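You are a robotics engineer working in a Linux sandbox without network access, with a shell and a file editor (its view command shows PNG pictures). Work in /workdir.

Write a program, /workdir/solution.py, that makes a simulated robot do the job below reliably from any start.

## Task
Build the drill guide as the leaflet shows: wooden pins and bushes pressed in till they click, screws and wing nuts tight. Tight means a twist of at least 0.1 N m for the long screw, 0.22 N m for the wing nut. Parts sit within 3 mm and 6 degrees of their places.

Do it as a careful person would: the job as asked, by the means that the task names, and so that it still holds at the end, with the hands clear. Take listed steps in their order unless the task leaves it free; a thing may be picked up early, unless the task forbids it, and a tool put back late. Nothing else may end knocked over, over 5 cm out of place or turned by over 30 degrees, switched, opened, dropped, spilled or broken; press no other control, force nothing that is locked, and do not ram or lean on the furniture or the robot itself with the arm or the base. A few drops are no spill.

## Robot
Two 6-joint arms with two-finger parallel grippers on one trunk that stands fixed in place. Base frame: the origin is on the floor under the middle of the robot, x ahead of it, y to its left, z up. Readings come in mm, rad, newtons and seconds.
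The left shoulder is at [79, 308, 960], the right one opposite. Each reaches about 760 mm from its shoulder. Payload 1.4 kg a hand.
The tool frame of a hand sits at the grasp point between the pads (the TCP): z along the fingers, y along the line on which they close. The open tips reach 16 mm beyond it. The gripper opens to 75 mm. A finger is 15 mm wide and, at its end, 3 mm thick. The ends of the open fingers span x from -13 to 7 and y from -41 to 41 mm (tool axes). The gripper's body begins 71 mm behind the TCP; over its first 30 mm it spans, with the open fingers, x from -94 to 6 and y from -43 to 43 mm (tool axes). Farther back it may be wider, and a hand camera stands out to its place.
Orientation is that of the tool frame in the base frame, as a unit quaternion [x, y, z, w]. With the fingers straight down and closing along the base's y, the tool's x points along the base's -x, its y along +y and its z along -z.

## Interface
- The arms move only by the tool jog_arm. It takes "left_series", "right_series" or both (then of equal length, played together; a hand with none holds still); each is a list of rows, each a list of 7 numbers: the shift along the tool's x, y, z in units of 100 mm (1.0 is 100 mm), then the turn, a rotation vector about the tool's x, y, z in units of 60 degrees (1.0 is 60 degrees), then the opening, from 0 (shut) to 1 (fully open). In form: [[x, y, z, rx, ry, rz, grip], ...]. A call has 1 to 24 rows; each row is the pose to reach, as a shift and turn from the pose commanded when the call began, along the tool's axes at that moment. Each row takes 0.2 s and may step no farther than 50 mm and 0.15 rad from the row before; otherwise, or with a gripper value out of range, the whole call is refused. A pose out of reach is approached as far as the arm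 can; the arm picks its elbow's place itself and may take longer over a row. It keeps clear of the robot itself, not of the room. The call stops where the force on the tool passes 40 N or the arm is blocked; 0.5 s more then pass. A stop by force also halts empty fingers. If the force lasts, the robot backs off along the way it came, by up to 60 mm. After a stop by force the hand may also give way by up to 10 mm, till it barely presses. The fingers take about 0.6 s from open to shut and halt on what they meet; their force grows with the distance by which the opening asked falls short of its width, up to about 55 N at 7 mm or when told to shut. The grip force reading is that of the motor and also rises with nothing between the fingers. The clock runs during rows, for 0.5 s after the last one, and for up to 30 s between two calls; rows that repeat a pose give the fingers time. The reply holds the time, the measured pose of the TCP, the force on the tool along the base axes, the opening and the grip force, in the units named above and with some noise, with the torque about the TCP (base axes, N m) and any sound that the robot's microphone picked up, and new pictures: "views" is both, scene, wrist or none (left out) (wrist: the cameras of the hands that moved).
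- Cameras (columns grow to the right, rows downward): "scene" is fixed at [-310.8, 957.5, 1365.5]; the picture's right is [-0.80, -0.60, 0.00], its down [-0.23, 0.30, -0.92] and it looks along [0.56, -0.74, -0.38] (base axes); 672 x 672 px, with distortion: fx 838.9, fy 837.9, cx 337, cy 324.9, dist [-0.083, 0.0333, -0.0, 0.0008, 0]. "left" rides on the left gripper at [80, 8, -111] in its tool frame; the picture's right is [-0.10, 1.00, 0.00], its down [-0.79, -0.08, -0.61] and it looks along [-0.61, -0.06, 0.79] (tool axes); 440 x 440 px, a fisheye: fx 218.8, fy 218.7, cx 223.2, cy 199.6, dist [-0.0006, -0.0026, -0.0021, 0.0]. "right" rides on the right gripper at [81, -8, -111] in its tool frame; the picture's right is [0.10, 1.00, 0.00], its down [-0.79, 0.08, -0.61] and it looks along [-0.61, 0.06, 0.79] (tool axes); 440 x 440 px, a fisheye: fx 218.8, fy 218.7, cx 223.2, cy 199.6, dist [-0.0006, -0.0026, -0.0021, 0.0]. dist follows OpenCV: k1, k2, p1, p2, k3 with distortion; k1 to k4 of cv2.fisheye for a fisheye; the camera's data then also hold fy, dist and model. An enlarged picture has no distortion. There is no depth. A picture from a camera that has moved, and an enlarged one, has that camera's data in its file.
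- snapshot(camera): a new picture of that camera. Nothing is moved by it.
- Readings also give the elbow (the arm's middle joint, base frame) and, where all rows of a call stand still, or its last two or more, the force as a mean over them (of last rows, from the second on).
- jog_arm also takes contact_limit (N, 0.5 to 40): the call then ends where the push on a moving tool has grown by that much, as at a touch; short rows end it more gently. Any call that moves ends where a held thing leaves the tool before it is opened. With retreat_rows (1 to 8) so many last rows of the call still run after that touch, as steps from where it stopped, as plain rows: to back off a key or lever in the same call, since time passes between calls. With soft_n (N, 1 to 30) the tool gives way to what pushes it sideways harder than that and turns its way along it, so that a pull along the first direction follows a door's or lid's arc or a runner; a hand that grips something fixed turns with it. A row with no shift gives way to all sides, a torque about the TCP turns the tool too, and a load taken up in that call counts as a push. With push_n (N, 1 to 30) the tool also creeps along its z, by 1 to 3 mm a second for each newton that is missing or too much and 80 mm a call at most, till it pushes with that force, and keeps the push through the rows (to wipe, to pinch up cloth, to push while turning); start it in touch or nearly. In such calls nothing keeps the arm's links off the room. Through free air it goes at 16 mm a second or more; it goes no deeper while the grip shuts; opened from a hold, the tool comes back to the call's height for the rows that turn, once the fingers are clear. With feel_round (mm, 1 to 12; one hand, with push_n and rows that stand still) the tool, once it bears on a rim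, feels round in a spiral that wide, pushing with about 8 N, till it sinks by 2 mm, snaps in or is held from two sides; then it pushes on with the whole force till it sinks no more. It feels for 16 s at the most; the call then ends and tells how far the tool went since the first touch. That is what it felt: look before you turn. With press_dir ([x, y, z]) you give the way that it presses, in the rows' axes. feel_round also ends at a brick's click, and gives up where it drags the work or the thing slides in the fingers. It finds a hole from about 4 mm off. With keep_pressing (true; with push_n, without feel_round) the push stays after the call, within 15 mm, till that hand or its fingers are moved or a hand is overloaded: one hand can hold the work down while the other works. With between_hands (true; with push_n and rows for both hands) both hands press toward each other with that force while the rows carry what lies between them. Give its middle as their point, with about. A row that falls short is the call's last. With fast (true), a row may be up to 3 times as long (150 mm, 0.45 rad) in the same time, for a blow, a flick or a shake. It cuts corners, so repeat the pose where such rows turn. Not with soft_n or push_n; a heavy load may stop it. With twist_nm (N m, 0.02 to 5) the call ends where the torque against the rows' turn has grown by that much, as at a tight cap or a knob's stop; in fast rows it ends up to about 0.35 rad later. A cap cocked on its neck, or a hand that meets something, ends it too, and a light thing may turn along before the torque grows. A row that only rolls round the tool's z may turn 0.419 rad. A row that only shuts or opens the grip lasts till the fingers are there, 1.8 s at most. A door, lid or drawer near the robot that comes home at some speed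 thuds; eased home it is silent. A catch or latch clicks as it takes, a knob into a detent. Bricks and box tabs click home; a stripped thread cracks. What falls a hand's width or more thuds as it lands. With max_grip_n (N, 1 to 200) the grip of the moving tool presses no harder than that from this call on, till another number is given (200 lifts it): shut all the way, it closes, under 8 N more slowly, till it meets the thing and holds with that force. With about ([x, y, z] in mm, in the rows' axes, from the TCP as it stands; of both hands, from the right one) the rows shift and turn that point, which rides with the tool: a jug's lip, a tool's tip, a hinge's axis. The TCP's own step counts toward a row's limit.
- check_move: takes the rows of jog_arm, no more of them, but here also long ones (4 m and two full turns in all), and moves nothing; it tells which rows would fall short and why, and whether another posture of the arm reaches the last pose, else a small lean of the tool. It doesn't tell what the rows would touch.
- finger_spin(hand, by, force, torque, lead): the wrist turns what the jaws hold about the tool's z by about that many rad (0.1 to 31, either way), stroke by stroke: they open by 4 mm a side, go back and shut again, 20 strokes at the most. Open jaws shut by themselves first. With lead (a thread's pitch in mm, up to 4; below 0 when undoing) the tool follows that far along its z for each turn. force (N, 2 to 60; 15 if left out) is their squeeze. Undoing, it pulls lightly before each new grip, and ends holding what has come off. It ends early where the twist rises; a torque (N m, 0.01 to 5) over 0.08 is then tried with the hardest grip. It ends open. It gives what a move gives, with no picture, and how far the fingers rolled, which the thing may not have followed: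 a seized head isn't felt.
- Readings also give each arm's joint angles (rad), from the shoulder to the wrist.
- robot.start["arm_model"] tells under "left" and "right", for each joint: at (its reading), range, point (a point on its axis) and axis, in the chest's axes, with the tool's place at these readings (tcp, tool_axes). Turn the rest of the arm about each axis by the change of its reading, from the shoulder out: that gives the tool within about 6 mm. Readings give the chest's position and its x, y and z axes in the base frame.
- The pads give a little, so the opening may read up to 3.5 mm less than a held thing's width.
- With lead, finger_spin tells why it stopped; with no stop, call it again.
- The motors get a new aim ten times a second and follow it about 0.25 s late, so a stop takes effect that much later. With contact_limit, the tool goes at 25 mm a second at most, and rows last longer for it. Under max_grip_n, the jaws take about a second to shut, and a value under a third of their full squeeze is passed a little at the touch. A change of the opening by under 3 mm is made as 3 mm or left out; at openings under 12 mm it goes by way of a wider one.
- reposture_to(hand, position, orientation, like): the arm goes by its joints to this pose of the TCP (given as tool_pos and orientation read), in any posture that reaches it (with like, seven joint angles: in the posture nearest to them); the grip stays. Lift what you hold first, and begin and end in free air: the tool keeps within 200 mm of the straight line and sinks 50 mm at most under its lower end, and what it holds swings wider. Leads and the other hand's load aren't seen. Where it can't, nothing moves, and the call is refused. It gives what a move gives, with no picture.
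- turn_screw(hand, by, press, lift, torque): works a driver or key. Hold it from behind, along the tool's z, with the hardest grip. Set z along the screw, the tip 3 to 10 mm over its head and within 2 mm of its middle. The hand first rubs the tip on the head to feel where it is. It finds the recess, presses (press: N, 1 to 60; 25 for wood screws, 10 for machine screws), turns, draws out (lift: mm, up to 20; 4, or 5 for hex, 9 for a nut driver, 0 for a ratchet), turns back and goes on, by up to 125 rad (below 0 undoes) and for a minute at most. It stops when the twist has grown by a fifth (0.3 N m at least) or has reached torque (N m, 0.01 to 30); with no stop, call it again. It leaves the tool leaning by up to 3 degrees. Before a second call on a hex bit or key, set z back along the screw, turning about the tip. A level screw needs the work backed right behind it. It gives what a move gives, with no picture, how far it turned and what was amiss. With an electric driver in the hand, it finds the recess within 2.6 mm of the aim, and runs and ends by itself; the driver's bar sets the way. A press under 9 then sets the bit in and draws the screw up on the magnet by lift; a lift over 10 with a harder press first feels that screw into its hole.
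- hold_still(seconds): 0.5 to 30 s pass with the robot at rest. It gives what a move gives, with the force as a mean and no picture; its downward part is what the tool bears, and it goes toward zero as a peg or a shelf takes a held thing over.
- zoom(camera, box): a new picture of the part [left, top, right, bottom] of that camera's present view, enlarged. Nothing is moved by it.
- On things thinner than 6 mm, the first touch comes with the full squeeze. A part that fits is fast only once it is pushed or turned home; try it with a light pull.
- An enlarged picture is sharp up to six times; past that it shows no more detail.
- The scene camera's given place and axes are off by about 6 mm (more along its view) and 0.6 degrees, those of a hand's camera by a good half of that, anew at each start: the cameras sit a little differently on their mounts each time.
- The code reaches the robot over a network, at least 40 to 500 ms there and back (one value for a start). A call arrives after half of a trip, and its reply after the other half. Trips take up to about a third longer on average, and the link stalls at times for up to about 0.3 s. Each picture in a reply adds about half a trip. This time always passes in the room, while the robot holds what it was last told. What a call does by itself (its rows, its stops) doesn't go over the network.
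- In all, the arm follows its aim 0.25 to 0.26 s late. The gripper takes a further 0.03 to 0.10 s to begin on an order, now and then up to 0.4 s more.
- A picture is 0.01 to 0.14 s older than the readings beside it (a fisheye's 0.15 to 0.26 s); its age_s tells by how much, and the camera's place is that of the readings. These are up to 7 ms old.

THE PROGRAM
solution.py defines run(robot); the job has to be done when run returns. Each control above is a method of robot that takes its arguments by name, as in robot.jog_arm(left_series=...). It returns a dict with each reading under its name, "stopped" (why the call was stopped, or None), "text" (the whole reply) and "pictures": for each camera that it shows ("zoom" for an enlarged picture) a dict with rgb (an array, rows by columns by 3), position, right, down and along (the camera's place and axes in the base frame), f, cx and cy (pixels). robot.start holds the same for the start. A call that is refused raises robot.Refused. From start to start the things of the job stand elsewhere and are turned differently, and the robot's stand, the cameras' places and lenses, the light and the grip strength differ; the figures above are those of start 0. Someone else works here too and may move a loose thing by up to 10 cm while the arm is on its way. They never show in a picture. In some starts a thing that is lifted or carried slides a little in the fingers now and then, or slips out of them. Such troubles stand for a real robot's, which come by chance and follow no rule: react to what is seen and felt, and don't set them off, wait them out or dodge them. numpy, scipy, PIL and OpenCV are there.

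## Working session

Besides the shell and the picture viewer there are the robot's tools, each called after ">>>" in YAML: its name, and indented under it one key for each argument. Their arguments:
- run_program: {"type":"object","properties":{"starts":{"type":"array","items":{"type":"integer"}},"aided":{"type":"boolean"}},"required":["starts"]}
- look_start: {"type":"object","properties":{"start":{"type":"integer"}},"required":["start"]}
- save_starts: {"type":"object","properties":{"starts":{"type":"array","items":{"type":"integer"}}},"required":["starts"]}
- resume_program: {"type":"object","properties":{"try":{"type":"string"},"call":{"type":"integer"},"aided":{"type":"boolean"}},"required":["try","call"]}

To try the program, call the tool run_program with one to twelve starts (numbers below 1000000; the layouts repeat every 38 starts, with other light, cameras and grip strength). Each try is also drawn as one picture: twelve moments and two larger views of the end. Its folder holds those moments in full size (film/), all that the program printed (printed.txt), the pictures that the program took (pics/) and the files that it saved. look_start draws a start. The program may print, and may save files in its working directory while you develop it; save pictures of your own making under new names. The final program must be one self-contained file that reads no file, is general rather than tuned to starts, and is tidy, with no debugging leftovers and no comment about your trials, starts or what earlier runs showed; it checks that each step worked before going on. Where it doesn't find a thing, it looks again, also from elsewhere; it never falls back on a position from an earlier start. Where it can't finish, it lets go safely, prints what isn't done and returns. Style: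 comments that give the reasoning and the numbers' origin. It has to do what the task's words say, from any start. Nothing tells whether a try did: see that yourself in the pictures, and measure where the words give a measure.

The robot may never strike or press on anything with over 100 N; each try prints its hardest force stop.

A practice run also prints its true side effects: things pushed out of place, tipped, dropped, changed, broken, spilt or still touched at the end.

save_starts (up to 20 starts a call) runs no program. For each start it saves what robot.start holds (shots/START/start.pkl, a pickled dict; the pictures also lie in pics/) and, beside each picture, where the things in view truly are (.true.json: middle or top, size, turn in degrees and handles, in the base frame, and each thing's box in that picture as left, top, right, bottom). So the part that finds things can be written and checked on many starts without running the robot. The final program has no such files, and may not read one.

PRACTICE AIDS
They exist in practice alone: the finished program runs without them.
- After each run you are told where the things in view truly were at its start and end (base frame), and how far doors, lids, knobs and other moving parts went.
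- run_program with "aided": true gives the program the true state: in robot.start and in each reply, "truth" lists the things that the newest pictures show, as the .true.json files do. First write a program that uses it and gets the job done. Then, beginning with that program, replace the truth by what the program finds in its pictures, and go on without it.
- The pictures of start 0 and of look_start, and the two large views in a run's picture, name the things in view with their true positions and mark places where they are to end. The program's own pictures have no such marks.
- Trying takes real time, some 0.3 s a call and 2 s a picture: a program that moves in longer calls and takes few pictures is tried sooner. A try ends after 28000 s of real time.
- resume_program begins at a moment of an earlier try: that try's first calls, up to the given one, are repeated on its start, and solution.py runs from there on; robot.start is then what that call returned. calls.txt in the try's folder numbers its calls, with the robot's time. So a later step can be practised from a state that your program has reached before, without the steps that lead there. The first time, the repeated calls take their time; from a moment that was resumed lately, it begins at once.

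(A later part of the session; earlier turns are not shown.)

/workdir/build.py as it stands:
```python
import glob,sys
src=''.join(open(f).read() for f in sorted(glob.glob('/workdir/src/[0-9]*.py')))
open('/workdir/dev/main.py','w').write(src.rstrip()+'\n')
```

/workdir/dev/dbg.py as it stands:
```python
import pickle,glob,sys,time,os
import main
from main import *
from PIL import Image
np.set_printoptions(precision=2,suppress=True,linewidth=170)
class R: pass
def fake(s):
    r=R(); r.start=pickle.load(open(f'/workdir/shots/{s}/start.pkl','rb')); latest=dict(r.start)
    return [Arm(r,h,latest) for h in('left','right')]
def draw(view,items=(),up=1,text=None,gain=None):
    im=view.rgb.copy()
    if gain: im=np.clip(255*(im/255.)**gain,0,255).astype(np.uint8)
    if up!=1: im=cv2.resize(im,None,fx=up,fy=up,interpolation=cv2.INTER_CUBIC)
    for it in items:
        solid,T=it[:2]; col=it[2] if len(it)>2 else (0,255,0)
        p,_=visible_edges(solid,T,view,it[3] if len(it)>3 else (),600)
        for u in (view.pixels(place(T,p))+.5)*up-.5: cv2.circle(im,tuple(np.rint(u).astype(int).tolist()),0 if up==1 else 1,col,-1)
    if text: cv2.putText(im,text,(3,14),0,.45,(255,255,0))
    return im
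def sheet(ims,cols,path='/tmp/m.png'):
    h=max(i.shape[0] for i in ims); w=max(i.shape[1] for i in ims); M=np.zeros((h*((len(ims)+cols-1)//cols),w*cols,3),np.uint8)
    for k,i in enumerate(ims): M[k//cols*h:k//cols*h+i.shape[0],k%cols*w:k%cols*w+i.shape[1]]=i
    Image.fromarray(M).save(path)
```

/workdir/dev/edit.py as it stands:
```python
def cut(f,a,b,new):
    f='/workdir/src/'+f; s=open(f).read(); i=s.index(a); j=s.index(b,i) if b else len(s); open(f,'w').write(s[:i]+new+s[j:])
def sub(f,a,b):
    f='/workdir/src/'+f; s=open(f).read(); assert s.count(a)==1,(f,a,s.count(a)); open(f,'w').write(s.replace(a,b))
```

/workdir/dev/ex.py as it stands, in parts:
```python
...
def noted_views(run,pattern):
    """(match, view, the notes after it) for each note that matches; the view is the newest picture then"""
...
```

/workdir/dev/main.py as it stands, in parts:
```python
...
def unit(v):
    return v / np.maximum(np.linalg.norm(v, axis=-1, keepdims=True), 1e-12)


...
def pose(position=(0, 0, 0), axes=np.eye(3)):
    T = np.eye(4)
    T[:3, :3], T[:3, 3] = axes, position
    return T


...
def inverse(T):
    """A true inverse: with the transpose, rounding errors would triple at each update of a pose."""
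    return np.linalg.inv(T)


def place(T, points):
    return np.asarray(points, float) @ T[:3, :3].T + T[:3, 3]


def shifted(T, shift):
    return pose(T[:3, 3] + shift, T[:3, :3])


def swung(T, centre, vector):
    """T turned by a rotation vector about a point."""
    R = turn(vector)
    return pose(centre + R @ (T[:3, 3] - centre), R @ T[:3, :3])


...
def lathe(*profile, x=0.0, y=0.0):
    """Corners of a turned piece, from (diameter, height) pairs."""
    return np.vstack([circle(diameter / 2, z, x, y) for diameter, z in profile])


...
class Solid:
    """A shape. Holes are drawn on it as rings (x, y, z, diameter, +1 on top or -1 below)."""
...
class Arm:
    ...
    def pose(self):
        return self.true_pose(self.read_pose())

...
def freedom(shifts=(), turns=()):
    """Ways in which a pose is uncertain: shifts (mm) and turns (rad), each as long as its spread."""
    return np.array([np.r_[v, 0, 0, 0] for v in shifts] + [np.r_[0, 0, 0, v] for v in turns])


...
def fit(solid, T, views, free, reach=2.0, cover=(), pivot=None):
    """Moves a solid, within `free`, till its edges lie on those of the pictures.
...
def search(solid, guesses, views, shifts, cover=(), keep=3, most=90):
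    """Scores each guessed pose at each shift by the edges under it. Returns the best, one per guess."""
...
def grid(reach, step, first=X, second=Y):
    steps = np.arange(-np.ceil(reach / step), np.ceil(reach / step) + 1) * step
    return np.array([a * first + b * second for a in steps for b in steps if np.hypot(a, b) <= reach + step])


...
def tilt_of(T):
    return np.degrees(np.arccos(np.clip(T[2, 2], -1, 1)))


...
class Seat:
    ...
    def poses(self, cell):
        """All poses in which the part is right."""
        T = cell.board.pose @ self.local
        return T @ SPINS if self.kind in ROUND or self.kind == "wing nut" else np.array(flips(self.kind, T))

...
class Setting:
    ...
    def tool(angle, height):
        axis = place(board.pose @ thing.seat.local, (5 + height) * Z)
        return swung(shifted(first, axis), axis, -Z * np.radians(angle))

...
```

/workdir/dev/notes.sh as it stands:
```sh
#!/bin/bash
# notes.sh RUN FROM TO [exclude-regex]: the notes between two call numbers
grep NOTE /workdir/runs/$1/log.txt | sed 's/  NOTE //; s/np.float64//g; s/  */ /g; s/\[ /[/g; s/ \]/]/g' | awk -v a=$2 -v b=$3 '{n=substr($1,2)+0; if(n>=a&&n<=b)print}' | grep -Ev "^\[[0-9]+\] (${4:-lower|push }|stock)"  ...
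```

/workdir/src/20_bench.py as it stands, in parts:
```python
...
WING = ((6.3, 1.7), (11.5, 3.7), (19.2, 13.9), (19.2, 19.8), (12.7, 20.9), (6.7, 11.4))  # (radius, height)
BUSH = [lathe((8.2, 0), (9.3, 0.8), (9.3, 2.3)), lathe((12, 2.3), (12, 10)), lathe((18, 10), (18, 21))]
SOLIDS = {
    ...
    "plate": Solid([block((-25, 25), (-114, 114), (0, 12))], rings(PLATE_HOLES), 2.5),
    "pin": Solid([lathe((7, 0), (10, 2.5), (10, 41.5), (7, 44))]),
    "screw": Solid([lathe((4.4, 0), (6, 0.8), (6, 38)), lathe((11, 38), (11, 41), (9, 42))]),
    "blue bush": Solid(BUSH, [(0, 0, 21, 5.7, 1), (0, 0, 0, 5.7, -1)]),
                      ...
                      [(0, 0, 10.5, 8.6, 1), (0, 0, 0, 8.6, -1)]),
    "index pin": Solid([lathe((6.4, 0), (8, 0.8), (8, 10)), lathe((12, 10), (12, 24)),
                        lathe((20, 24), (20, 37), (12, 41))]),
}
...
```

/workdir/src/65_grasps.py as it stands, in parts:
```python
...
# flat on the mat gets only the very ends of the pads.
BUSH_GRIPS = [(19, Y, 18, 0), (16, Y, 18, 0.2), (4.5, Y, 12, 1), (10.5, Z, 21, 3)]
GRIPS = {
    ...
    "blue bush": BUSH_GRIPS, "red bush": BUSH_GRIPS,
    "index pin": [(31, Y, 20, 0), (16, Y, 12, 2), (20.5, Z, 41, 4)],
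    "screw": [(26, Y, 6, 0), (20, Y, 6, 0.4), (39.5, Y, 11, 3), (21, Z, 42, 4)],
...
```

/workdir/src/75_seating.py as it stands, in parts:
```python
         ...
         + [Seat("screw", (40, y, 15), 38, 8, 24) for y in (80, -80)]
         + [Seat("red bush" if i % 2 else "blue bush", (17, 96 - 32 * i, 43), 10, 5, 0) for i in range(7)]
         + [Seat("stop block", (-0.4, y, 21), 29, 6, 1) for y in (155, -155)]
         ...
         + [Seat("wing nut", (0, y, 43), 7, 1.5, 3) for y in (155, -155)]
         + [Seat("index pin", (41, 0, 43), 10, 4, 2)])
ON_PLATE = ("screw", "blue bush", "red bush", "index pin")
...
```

View /tmp/m.png

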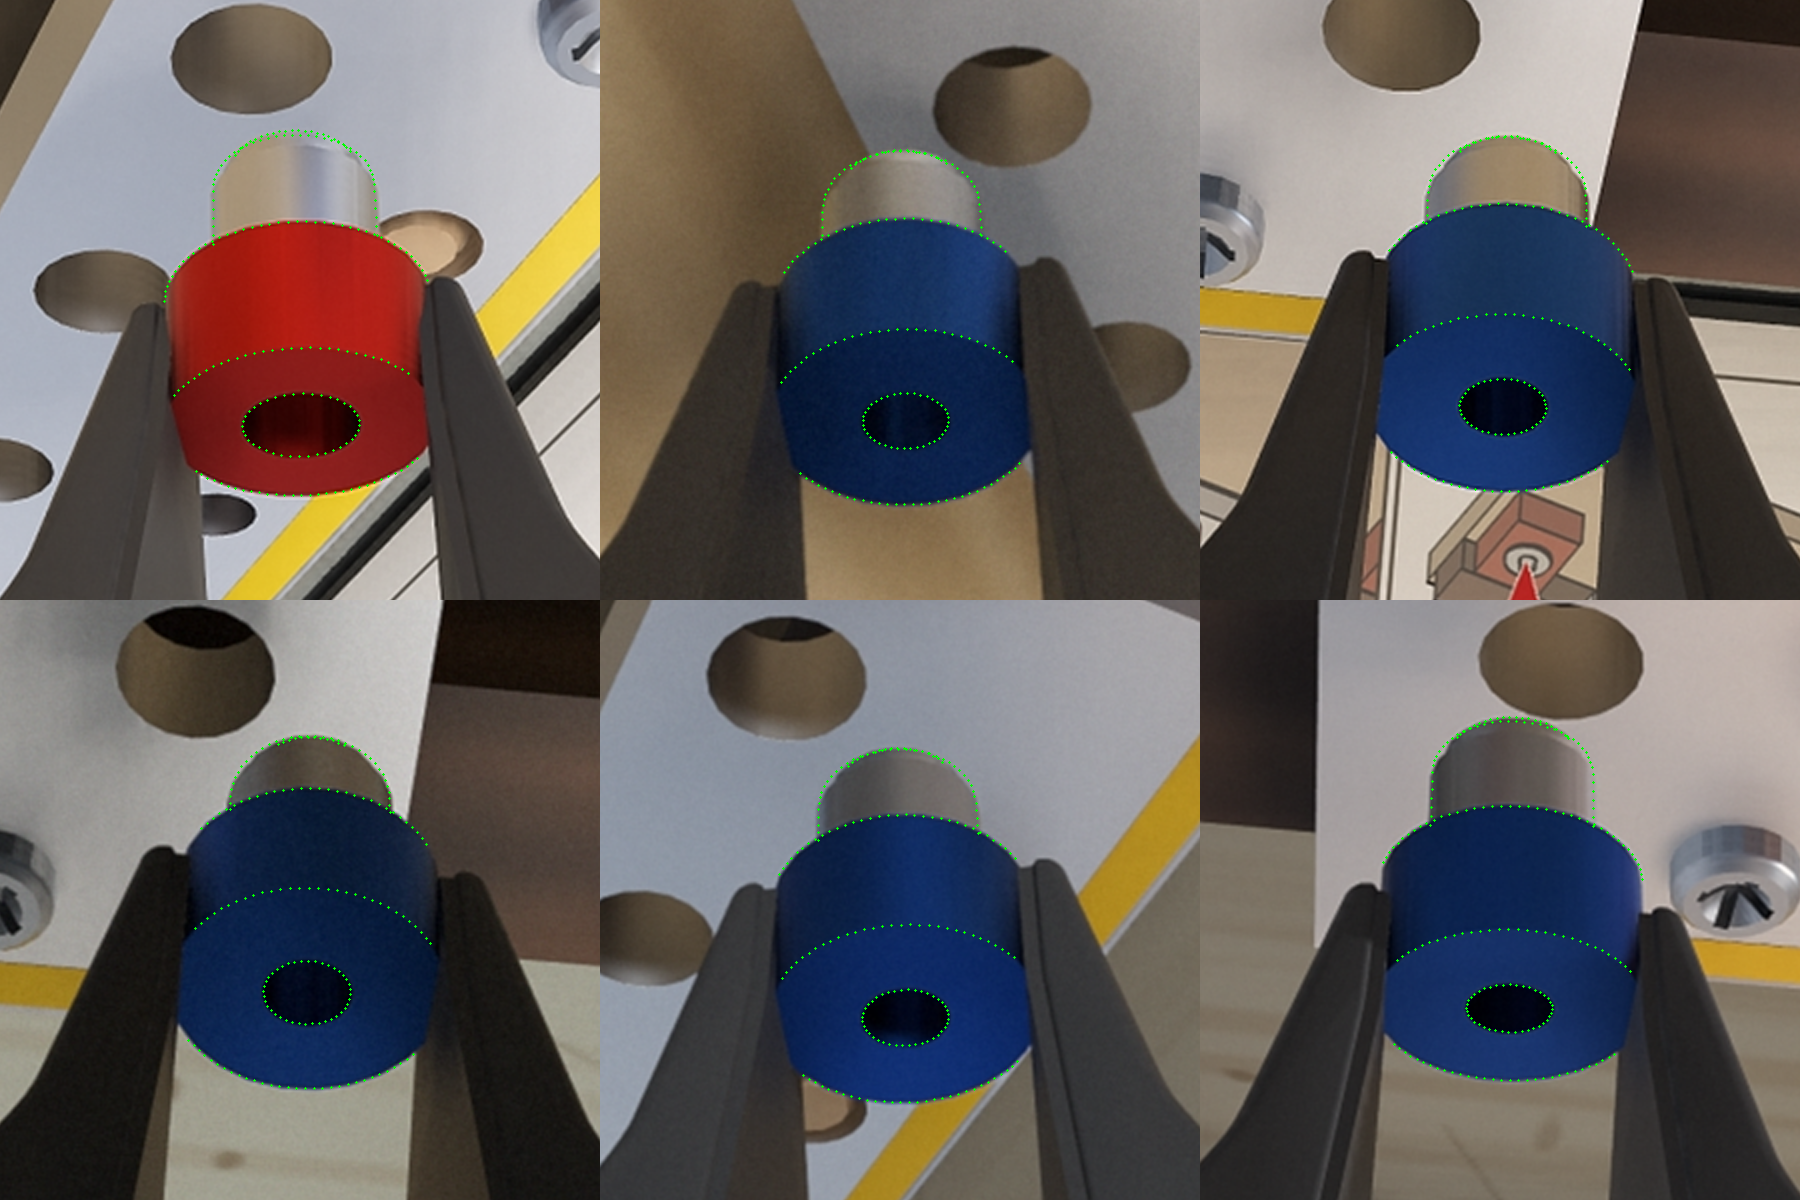

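```bash
cd /workdir && cat > /tmp/t6.py <<'EOF'
import sys,re; sys.path.insert(0,'/workdir/dev')
from ex import *
np.set_printoptions(precision=2)
which=sys.argv[1]
def bush(p,kind):
    ds,zs,dt,d0,z0=p
    return Solid([lathe((d0,0),(dt,z0),(dt,zs)),lathe((ds,zs),(ds,11)),lathe((18,11),(18,21))],[(0,0,21,5.7 if 'blue' in kind else 7.7,1)],spacing=0.8)
def index(p,kind):
    d0,z0,d1,z1,d2,z2,d3,z3,z4,d5=p
    return Solid([lathe((d0,0),(d1,z0),(d1,z1)),lathe((d2,z1),(d2,z2+.5)),lathe((d3,z2),(20,z3),(20,z4),(d5,41))],spacing=0.8)
def screw(p,kind):
    d0,z0,d1,z1,z2,d3=p
    return Solid([lathe((d0,0),(d1,z0),(d1,z1)),lathe((11,z1),(11,z2),(d3,42))],spacing=0.8)
def pin(p,kind):
    d0,z0,d1=p
    return Solid([lathe((d0,0),(d1,z0),(d1,44-z0),(d0,44))],spacing=0.8)
shape,p,pat,h={'bush':(bush,[11.5,2.3,10,8.4,0.8],r'\w+ bush',17.5),'index':(index,[6.4,.8,8,10,12,24,12,27,37,12],'index pin',31),
  'screw':(screw,[4.4,.8,6,38,41,9],'screw',26),'pin':(pin,[7,2.5,10],'pin',36)}[which]
p=np.array(p,float); data=[]
for s in (1,3,6,7,8,9,10,11,13,15,19):
    cell,out=noted_views(f'074_start{s}',r'\[(\d+)\] in hand (%s) ([\d.]+) \[(.*?)\] \[(.*?)\]'%pat)
    for m,get,after in out:
        if len(after)>1 and (' felt ' in after[1] or which=='index' and ' hop ' in after[1]) and float(m.group(3))>0.5:
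            data.append((m.group(2),get))
data=[(k,g()) for k,g in data[::len(data)//24+1]]
def refit(solid,T,v,reach=0.8):
    pad=place(v.tool,11*Z); c=v.tool[:3,1]; lv=unit(np.cross(c,Z)); ray=unit(pad-v.eye)
    return fit(solid,T,[v],freedom((2*ray,c,np.cross(ray,c)),(0.02*c,0.02*lv)),reach,pivot=pad)
def solids(p): return {k:shape(p,k) for k in {d[0] for d in data}}
S=solids(p); poses=[]
for kind,v in data:
    pad=place(v.tool,11*Z); T=pose(pad-h*Z); ray=unit(pad-v.eye); c=v.tool[:3,1]
    poses.append(max((refit(S[kind],G,v,1.2) for G in search(S[kind],[swung(T,pad,c*a) for a in(0,-.05,.05)],[v],grid(8,0.3,c,np.cross(ray,c)),most=200)),key=lambda r:r[1])[0])
def score(p,update=False):
    S=solids(p); out=[]
    for i,(kind,v) in enumerate(data):
        T,sup=refit(S[kind],poses[i],v,0.6); out.append(sup)
        if update: poses[i]=T
    return np.mean(out)
best=score(p,True); print(which,len(data),best)
for step in (1,0.5,0.5,0.25):
    for i in range(len(p)):
        for sg in (1,-1):
            moved=False
            while True:
                q=p.copy(); q[i]+=sg*step
                sc=score(q) if q.min()>0.1 else 0
                if sc>best+0.002: p,best,moved=q,score(q,True),True
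                else: break
            if moved: break
    print(p,best,flush=True)
S=solids(p)
print(np.array([tilt_of(T) for T in poses]).round(1)); print(np.array([place(inverse(d[1].tool)@T,h*Z) for T,d in zip(poses,data)]).mean(0))
sheet([draw(d[1],[(S[d[0]],T)]) for d,T in list(zip(data,poses))[:20:4]],5,f'/tmp/m_{which}.png')
EOF
nproc; for w in bush index screw pin; do (OMP_NUM_THREADS=1 timeout 550 python /tmp/t6.py $w > /tmp/o_$w.txt 2>&1 &) ; done; sleep 100; cat /tmp/o_*.txt; python -c "
import cv2,numpy as np
cv2.imwrite('/tmp/m.png',np.vstack([cv2.imread(f'/tmp/m_{w}.png') for w in ('bush','index','screw','pin')]))"
```

```text
2
bush 23 0.8967217384182221
[11.5  0.3 11.   8.4  0.8] 0.9230610156255494
[11.5  0.8 10.5  8.4  0.8] 0.9400180504765757
[11.5  0.8 10.5  8.4  0.8] 0.9400180504765757
[11.5  0.8 10.5  8.4  0.8] 0.9400180504765757
[1.5 0.6 0.2 4.5 0.8 0.5 0.6 2.7 1.9 2.2 0.9 1.8 0.1 0.6 0.8 1.8 1.2 1.  0.6 0.2 0.6 0.7 0.4]
[ 0.6   0.01 11.66]
index 14 0.552233277776371
[ 8.4  1.8  7.  10.  12.  25.  12.  27.  35.  14. ] 0.6728802611481698
[ 7.9  1.8  7.  10.  12.  25.  11.5 25.5 36.5 14. ] 0.860479933504981
[ 7.9  1.8  7.5 10.  12.  25.  11.5 25.5 36.5 14. ] 0.8631959129263392
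[ 7.65  1.8   7.5  10.   12.   25.   11.5  25.5  36.5  14.  ] 0.8654442932664602
[0.7 3.5 4.4 1.9 4.7 0.5 0.4 2.8 0.5 3.1 3.3 1.6 4.6 5.4]
[-1.28  0.07 10.43]
pin 22 0.906822541935873
[ 7.   2.5 10. ] 0.906822541935873
[ 7.  2. 10.] 0.9119122225756822
[ 7.5  2.  10. ] 0.9147362043783129
[ 7.5   1.75 10.  ] 0.9180905393934132
[1.6 1.7 0.7 1.1 1.7 0.1 0.3 0.3 0.8 1.  0.7 1.4 1.5 1.7 1.  1.  1.3 0.6 1.4 1.3 0.9 1.1]
[-0.97  0.03 10.39]
screw 22 0.9258802898569304
[ 4.4  0.8  6.  38.  40.   9. ] 0.9353194269345899
[ 5.4  0.8  6.  38.  40.5  9. ] 0.9596743230720939
[ 5.4  0.8  6.  38.  40.5  9. ] 0.9596743230720939
[ 5.4  0.8  6.  38.  40.5  9. ] 0.9596743230720939
[6.5 1.  0.9 1.  0.4 3.5 1.5 0.4 0.7 1.6 2.6 1.4 3.6 1.3 3.  2.8 4.  2.3 4.8 3.4 1.3 0.8]
[ 1.35  0.08 19.06]
```

View /tmp/m.png

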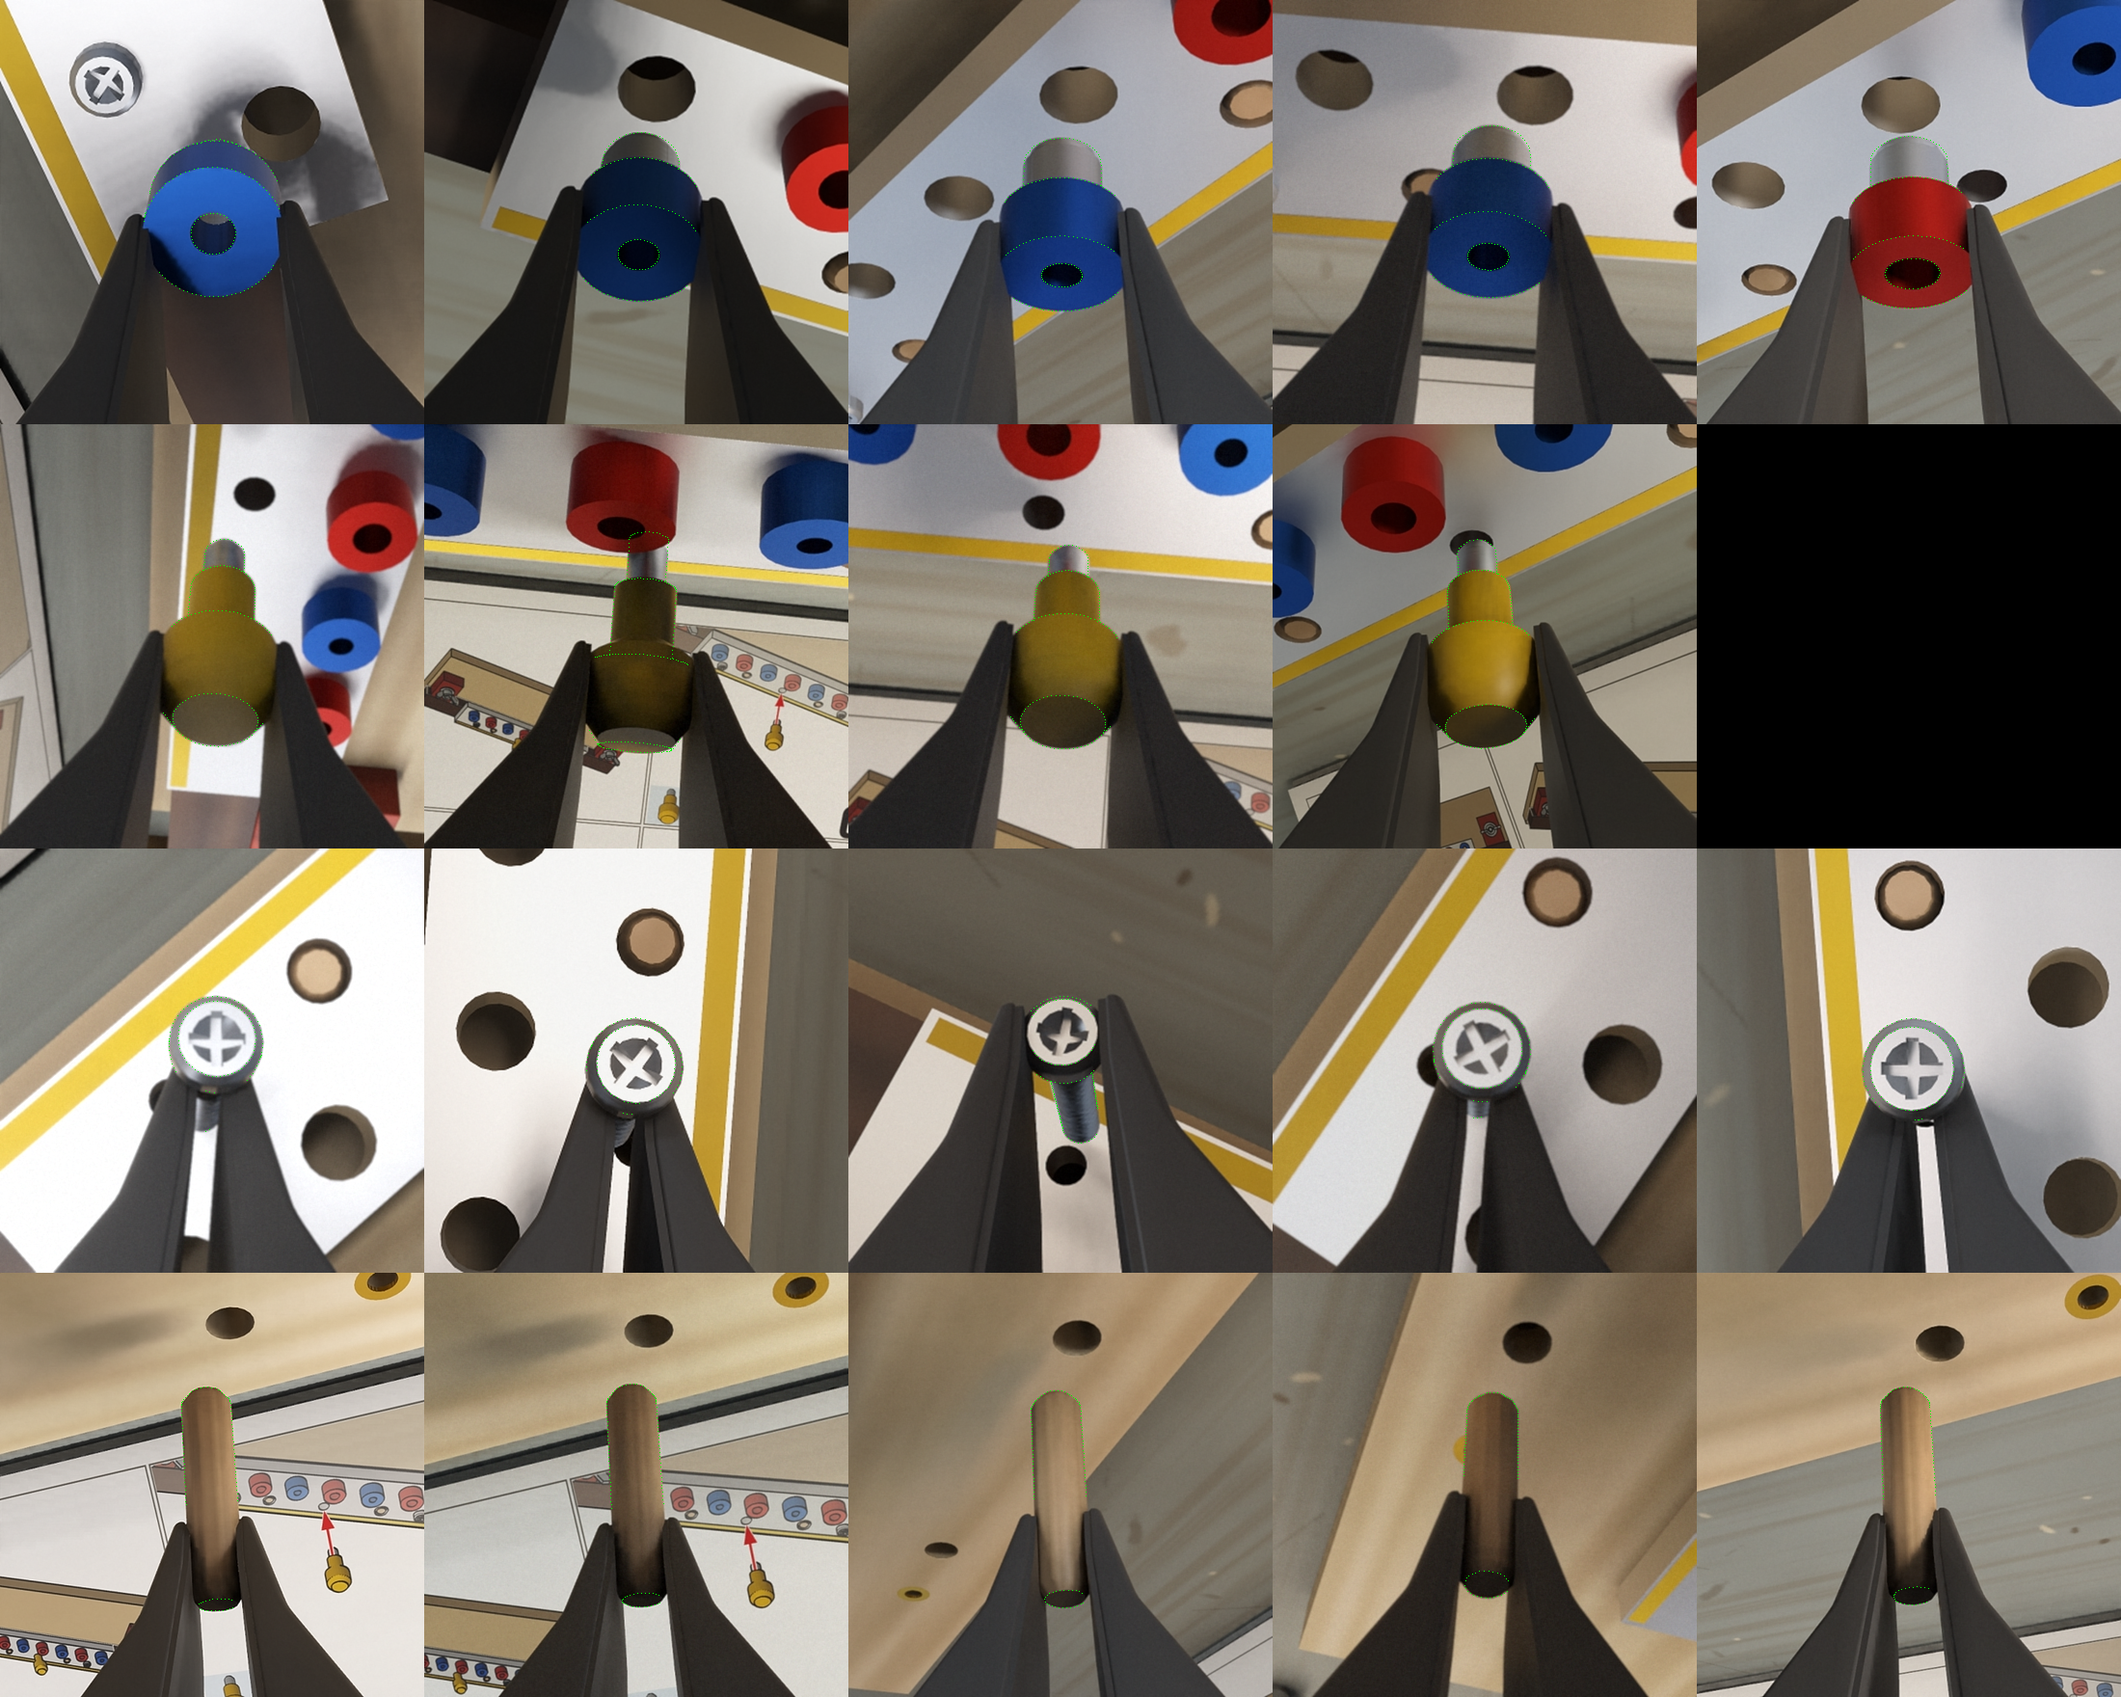

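```bash
cd /workdir && cat > /tmp/t7.py <<'EOF'
import sys,re; sys.path.insert(0,'/workdir/dev')
from ex import *
np.set_printoptions(precision=2)
def index(p):
    d0,z0,d1,z1,d2,z2,d3,z3,z4,d5=p
    return Solid([lathe((d0,0),(d1,z0),(d1,z1)),lathe((d2,z1),(d2,z2)),lathe((d3,z2),(20,z3),(20,z4),(d5,41))],spacing=0.8)
p=np.array([5.5,1,7.6,10,12,25,14,27,37,14.]); data=[]
for s in (1,6,7,9,10,11,19):
    cell,out=noted_views(f'074_start{s}',r'\[(\d+)\] in hand (index pin) ([\d.]+) \[(.*?)\] \[(.*?)\]')
    data+=[get() for m,get,after in out if len(after)>1 and ' felt ' in after[1]]
def refit(solid,T,v,reach=0.8):
    pad=place(v.tool,11*Z); c=v.tool[:3,1]; lv=unit(np.cross(c,Z)); ray=unit(pad-v.eye)
    return fit(solid,T,[v],freedom((2*ray,c,np.cross(ray,c)),(0.02*c,0.02*lv)),reach,pivot=pad)
def init(S,v):
    pad=place(v.tool,11*Z); T=pose(pad-31*Z); ray=unit(pad-v.eye); c=v.tool[:3,1]
    return max((refit(S,G,v,1.2) for G in search(S,[swung(shifted(T,ray*r),pad,c*a) for a in(0,-.05,.05) for r in(-3,0,3)],[v],grid(6,0.3,c,np.cross(ray,c)),most=200,keep=5)),key=lambda r:r[1])[0]
poses=[init(index(p),v) for v in data]
def score(p,update=False):
    S=index(p); out=[]
    for i,v in enumerate(data):
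        T,sup=refit(S,poses[i],v,0.6); out.append(sup)
        if update: poses[i]=T
    return np.mean(out)
best=score(p,True); print(len(data),best)
for step in (1,0.5,0.5,0.25):
    for i in range(len(p)):
        for sg in (1,-1):
            moved=False
            while True:
                q=p.copy(); q[i]+=sg*step
                sc=score(q) if q.min()>0.1 else 0
                if sc>best+0.002: p,best,moved=q,score(q,True),True
                else: break
            if moved: break
    poses=[init(index(p),v) for v in data]; best=score(p,True)
    print(p,best,flush=True)
S=index(p)
print(np.array([tilt_of(T) for T in poses]).round(1))
sheet([draw(v,[(S,T)],up=2,gain=0.6)[140:840,240:640] for v,T in zip(data,poses)],4)
EOF
OMP_NUM_THREADS=1 python /tmp/t7.py
```

```text
8 0.7456733321135876
[ 7.5  2.   7.6 10.  12.  25.  14.  26.  36.  14. ] 0.8742959967279447
[ 7.   2.   7.6 10.5 12.  25.  14.  26.  36.5 14. ] 0.9030103039776125
[ 6.5  2.   7.6 10.5 12.  25.  14.  26.  36.5 14. ] 0.9081125180168166
[ 6.5   1.75  7.6  10.5  12.   25.   14.   25.75 36.75 14.  ] 0.9204341370371356
[0.2 5.2 0.9 1.1 0.4 0.5 1.1 0.3]
```

View /tmp/m.png

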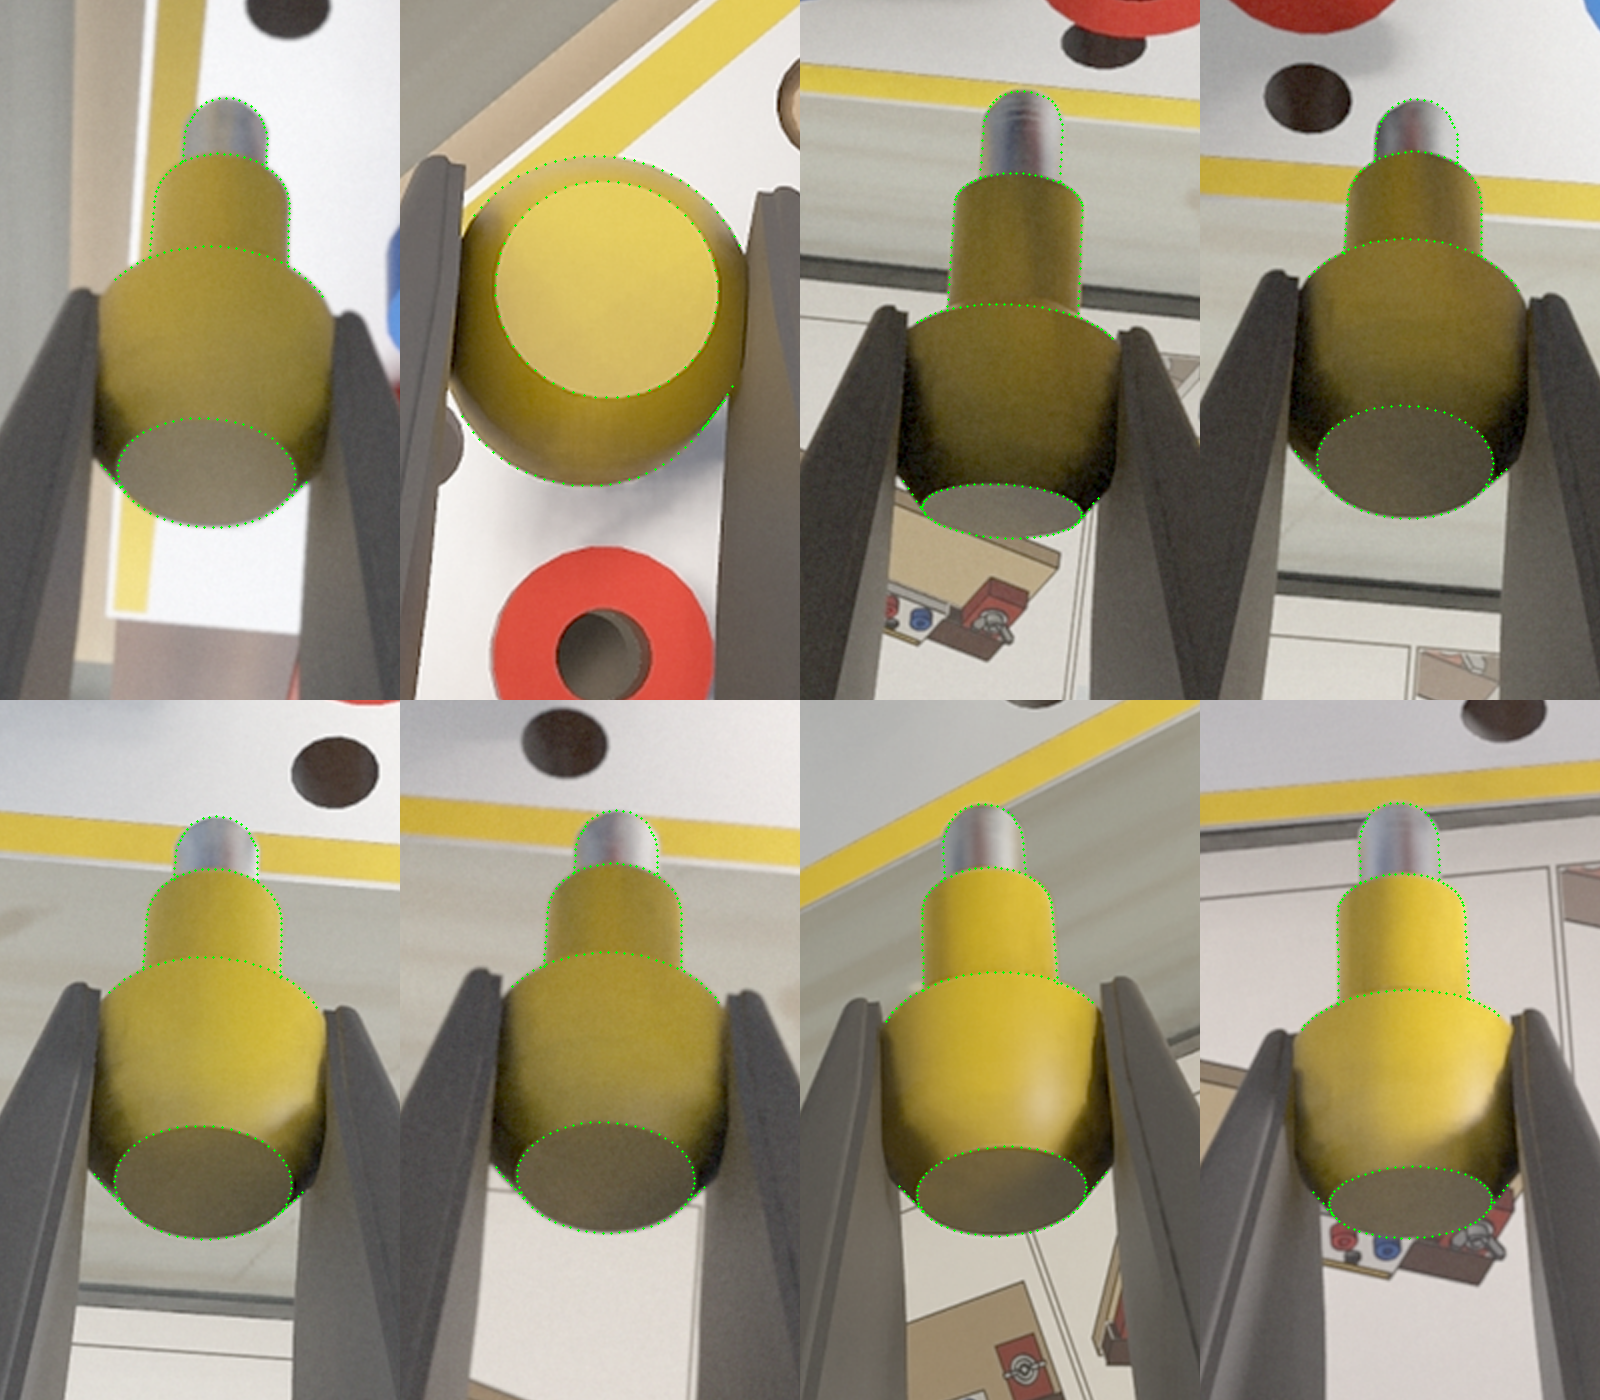

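```bash
cd /workdir && python - <<'EOF'
import sys; sys.path.insert(0,'dev')
from edit import *
sub('20_bench.py','BUSH = [lathe((8.2, 0), (9.3, 0.8), (9.3, 2.3)), lathe((12, 2.3), (12, 10)), lathe((18, 10), (18, 21))]','BUSH = [lathe((9, 0), (11.5, 1), (11.5, 11)), lathe((18, 11), (18, 21))]')
sub('20_bench.py','lathe((7, 0), (10, 2.5), (10, 41.5), (7, 44))','lathe((7.5, 0), (10, 2), (10, 42), (7.5, 44))')
sub('20_bench.py','lathe((4.4, 0), (6, 0.8), (6, 38)), lathe((11, 38), (11, 41), (9, 42))','lathe((5, 0), (6, 0.8), (6, 38)), lathe((11, 38), (11, 40.5), (9, 42))')
sub('20_bench.py','''[lathe((6.4, 0), (8, 0.8), (8, 10)), lathe((12, 10), (12, 24)),
                        lathe((20, 24), (20, 37), (12, 41))]''','''[lathe((6, 0), (7.7, 1.5), (7.7, 11)), lathe((12, 11), (12, 25.5)),
                        lathe((20, 25.5), (20, 36.8), (14, 41))]''')
sub('75_seating.py','(17, 96 - 32 * i, 43), 10, 5, 0)','(17, 96 - 32 * i, 42), 11, 5, 0)')
sub('75_seating.py','(41, 0, 43), 10, 4, 2)','(41, 0, 42), 11, 4, 2)')
sub('65_grasps.py','[(19, Y, 18, 0), (16, Y, 18, 0.2), (4.5, Y, 12, 1), (10.5, Z, 21, 3)]','[(19, Y, 18, 0), (16.5, Y, 18, 0.2), (5, Y, 11.5, 1), (10.5, Z, 21, 3)]')
sub('65_grasps.py','[(31, Y, 20, 0), (16, Y, 12, 2)','[(31.5, Y, 20, 0), (17, Y, 12, 2)')
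EOF
python build.py; python - <<'EOF'
import re,glob,collections,numpy as np
D=collections.defaultdict(list)
for f in glob.glob('/workdir/runs/074_start*/log.txt'):
    if 'start12' in f: continue
    for l in open(f):
        m=re.search(r'NOTE \[\d+\] (in hand|look|high|work) (.*?) (-?\d\.\d\d) ',l)
        if m: D[m.group(1),m.group(2).replace('red ','').replace('blue ','')].append(float(m.group(3)))
for k in sorted(D): print(k,len(D[k]),np.percentile(D[k],[2,10,25,50,90]).round(2))
EOF
```

```text
('high', 'bush') 226 [0.2  0.8  0.85 0.93 0.98]
('high', 'fence') 11 [0.66 0.76 0.78 0.81 0.88]
('high', 'index pin') 10 [0.2  0.22 0.33 0.46 0.52]
('high', 'pin') 61 [0.09 0.15 0.85 0.89 0.93]
('high', 'plate') 11 [0.72 0.81 0.84 0.88 0.91]
('high', 'screw') 97 [0.14 0.21 0.32 0.54 0.88]
('high', 'stop block') 43 [0.28 0.3  0.43 0.6  0.91]
('high', 'washer') 43 [0.   0.12 0.16 0.23 0.85]
('high', 'wing nut') 136 [0.2  0.23 0.69 0.77 0.87]
('in hand', 'bush') 310 [0.61 0.69 0.71 0.74 0.81]
('in hand', 'fence') 28 [0.68 0.78 0.82 0.85 0.89]
('in hand', 'index pin') 42 [0.48 0.48 0.52 0.62 0.67]
('in hand', 'pin') 66 [0.77 0.81 0.83 0.88 0.92]
('in hand', 'plate') 20 [0.76 0.81 0.84 0.88 0.91]
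('in hand', 'screw') 86 [0.49 0.66 0.89 0.94 0.97]
('in hand', 'stop block') 69 [0.6  0.71 0.82 0.88 0.9 ]
('in hand', 'washer') 152 [0.74 0.81 0.83 0.87 0.89]
('in hand', 'wing nut') 61 [0.62 0.69 0.74 0.79 0.85]
('look', 'board') 82 [0.6  0.68 0.71 0.76 0.83]
('look', 'bush') 166 [0.05 0.66 0.73 0.78 0.88]
('look', 'fence') 27 [0.67 0.69 0.74 0.82 0.89]
('look', 'index pin') 20 [0.17 0.47 0.53 0.55 0.71]
('look', 'pin') 31 [0.42 0.46 0.49 0.53 0.9 ]
('look', 'plate') 28 [0.74 0.78 0.83 0.86 0.91]
('look', 'screw') 175 [0.22 0.36 0.42 0.5  0.81]
('look', 'stop block') 36 [0.23 0.83 0.84 0.85 0.92]
('look', 'washer') 179 [0.34 0.59 0.8  0.83 0.92]
('look', 'wing nut') 64 [0.65 0.72 0.75 0.78 0.83]
('work', 'bush') 499 [0.53 0.78 0.83 0.88 0.96]
('work', 'fence') 31 [0.65 0.7  0.75 0.81 0.86]
('work', 'index pin') 46 [0.53 0.64 0.68 0.74 0.94]
('work', 'pin') 118 [0.23 0.61 0.72 0.85 0.95]
('work', 'plate') 23 [0.59 0.66 0.72 0.76 0.81]
('work', 'screw') 163 [0.46 0.79 0.87 0.94 0.99]
('work', 'stop block') 103 [0.46 0.59 0.67 0.76 0.86]
('work', 'washer') 98 [0.39 0.47 0.6  0.73 0.92]
('work', 'wing nut') 161 [0.31 0.5  0.67 0.75 0.9 ]
```

```bash
cd /workdir && dev/notes.sh 074_start15 170 300 | cut -c1-120; echo; dev/notes.sh 074_start15 1215 1370 | cut -c1-120
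```

```text
[170] hop [-0.3 1.6 -5.2] 4.55 [0.8 1.2 0.] [0.7 -0.4 0.]
[175] pushed [-3.8 3.1 -13.9] 10.25 #18
[179] work pin 0.59 [-0.5 -5.7 0.] -0.43 #19
[179] high pin 0.69 [0.1 -0.5 1.1] #20
[184] work pin 0.23 [-5.7 -2.4 0.] -0.51 #21
[184] high pin 0.09 [-0.1 0.1 3.1] #22
[202] pressed #23
[205] work pin 0.21 [-5.9 -2.4 0.] -0.10 #24
[205] high pin 0.09 [0.1 -0. 3.] #25
[205] TROUBLE the pin is not home
[207] work pin 0.28 [4.2 6.6 0.] 0.02 #26
[207] high pin 0.15 [-0. 0. 7.4] #27
[209] work pin 0.33 [6.3 1.4 0.] -0.12 #28
[209] high pin 0.12 [-0. -0. 9.8] #29
[211] work pin 0.24 [-0.9 10.9 0.] 0.09 #30
[211] high pin 0.12 [-0. -0. -0.4] #31
[211] TROUBLE the pin is not in its seat
[225] seek 0.64 0.14 [-9.9 10.3 0.1] 0.20 #32
[227] work pin 0.54 [-0.8 1.3 0.] 0.24 #33
[227] high pin 0.86 [0.8 -0.1 3.4] #34
[232] work pin 0.86 [10.4 -6.7 0.] -0.83 #35
[232] high pin 0.85 [0.5 -0.2 3.7] #36
[237] work pin 0.21 [-5.7 -7.8 0.] -1.10 #37
[237] high pin 0.09 [0. -0. 4.2] #38
[258] pressed #39
[261] work pin 0.24 [-1. 6.5 0.] -0.80 #40
[261] high pin 0.09 [0. -0. 2.7] #41
[261] TROUBLE the pin is not home
[263] work pin 0.45 [4.9 7.5 0.] 0.00 #42
[263] high pin 0.15 [-0. 0. 7.7] #43
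[265] work pin 0.63 [-7. 5.7 0.] -0.82 #44
[265] high pin 0.88 [0.1 -0.4 5.7] #45
[270] work pin 0.47 [0. -1.2 0.] -1.21 #46
[270] high pin 0.89 [-0.4 -0.8 6.2] #47
[287] pressed #48
[290] work pin 0.71 [0.9 1.5 0.] -0.28 #49
[290] high pin 0.88 [-0.6 -0.6 3.5] #50
[290] TROUBLE the pin is not home
[295] work pin 0.87 [-4.8 0.6 0.] 0.24 #51
[295] high pin 0.87 [0.1 0.3 2.2] #52
[300] work pin 0.90 [3.6 -2.6 0.] -0.42 #53
[300] high pin 0.90 [0.1 0.1 2.5] #54

[1216] in hand red bush 0.75 [0.1 -0. 0.] [-0. -0.1 0.1] #197
[1216] work red bush 0.81 [1.6 -1.1 -0.] -1.52 #198
[1218] hop [-1.3 1.1 0.1] -0.79 [-1.6 0.8 0.] [-0.1 -0.2 0.]
[1222] in hand red bush 0.75 [-0.4 0.4 0.5] [-0.1 -0.1 0.] #199
[1222] work red bush 0.77 [1.3 -1.9 0.] -1.86 #200
[1227] felt -0.98 3.10
[1229] in hand red bush 0.75 [0. 0. 0.] [0. -0. 0.1] #201
[1229] work red bush 0.72 [3.1 1.2 0.] -1.63 #202
[1238] hop [-1.3 1.4 -10.5] 9.75 [0. 0. 0.] [0. -0. 0.]
[1240] pushed [-2.2 2. -11.6] 10.05 #203
[1244] work red bush 0.69 [-3.4 -3.5 0.] -1.68 #204
[1244] high red bush 0.26 [0.2 0.1 -2.6] #205
[1249] work red bush 0.27 [-7.4 1.8 0.] -1.56 #206
[1249] high red bush 0.16 [0. -0.1 7.5] #207
[1251] work red bush 0.31 [-1.8 3.4 0.] -1.07 #208
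[1251] high red bush 0.14 [0. -0. 7.1] #209
[1253] work red bush 0.13 [6.1 6.7 0.] -1.19 #210
[1253] high red bush 0.17 [0.2 -0.1 2.9] #211
[1253] TROUBLE the red bush is not in its seat
[1267] seek 0.47 0.15 [-13.6 10.1 0.5] -1.78 #212
[1269] work red bush 0.27 [-7.4 -0.6 0.] -1.72 #213
[1269] high red bush 0.18 [0. -0.1 7.3] #214
[1273] look red bush 0.16 [-12.7 1.2 -1.4] 51.39 #215
[1275] look red bush 0.07 [0.4 10.3 -2.4] 74.88 #216
[1277] look red bush -0.04 [-8.4 -1.1 -2.3] 76.82 #217
[1277] TROUBLE no camera gets a view of the place [397. -343. 753.]
[1277] plan red bush [425.9 335.5 753.2] 16 [(1.9, 'l', 27, True)]
[1279] look red bush 0.73 [-1.6 -3.4 -0.7] 0.00 #218
[1279] plan red bush [424.3 332.1 752.5] 0 [(0.7, 'l', 27, True)]
[1281] look red bush 0.74 [1.5 -0.1 0.] 0.00 #219
[1287] grip 16.50 18 [0.1 -0.3 -0.2] [0.3 -0.1 0.2]
[1293] in hand red bush 0.68 [-1.7 0.9 1.5] [1.1 0.2 -0.1] #220
[1293] work red bush 0.42 [-11. 0.2 0.] -1.10 #221
[1293] seek 0.52 0.18 [-11.6 9.6 0.2] -1.85 #222
[1293] TROUBLE the board is not where it was seen
[1296] in hand red bush 0.75 [6.4 -0.4 -3.3] [-0.2 -2.2 0.1] #223
[1305] plan red bush [439.4 -153.1 752.5] 0 [(0.0, 'r', 15, True)]
[1309] look red bush 0.81 [-7.6 0.5 0.] 0.00 #224
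[1315] grip 16.40 18 [-0.8 -0.3 0.] [0.6 -0.3 0.1]
[1319] in hand red bush 0.79 [0.8 3.5 -2.5] [0. -2.6 -0.] #225
[1319] work red bush 0.82 [-2.3 0.5 0.] -1.09 #226
[1324] felt -7.83 2.70
[1324] TROUBLE the red bush touches sooner than it could as it was taken
[1351] look red bush 0.88 [-0.5 -0. -0.] 0.00 #227
[1351] plan red bush [435.6 -152. 752.5] 0 [(0.0, 'r', 15, True)]
[1353] look red bush 0.82 [-0.3 -0.2 -0.] 0.00 #228
[1360] grip 16.30 18 [0.1 0.2 -0.3] [-0.9 -0.1 0.4]
[1364] in hand red bush 0.78 [3.7 0. -2.5] [-0.5 -2.5 -0.] #229
[1364] work red bush 0.82 [0.5 -1.1 0.] -0.76 #230
[1370] felt -7.47 2.70
[1370] TROUBLE the red bush touches sooner than it could as it was taken
[1370] FAILED 9 red bush
```

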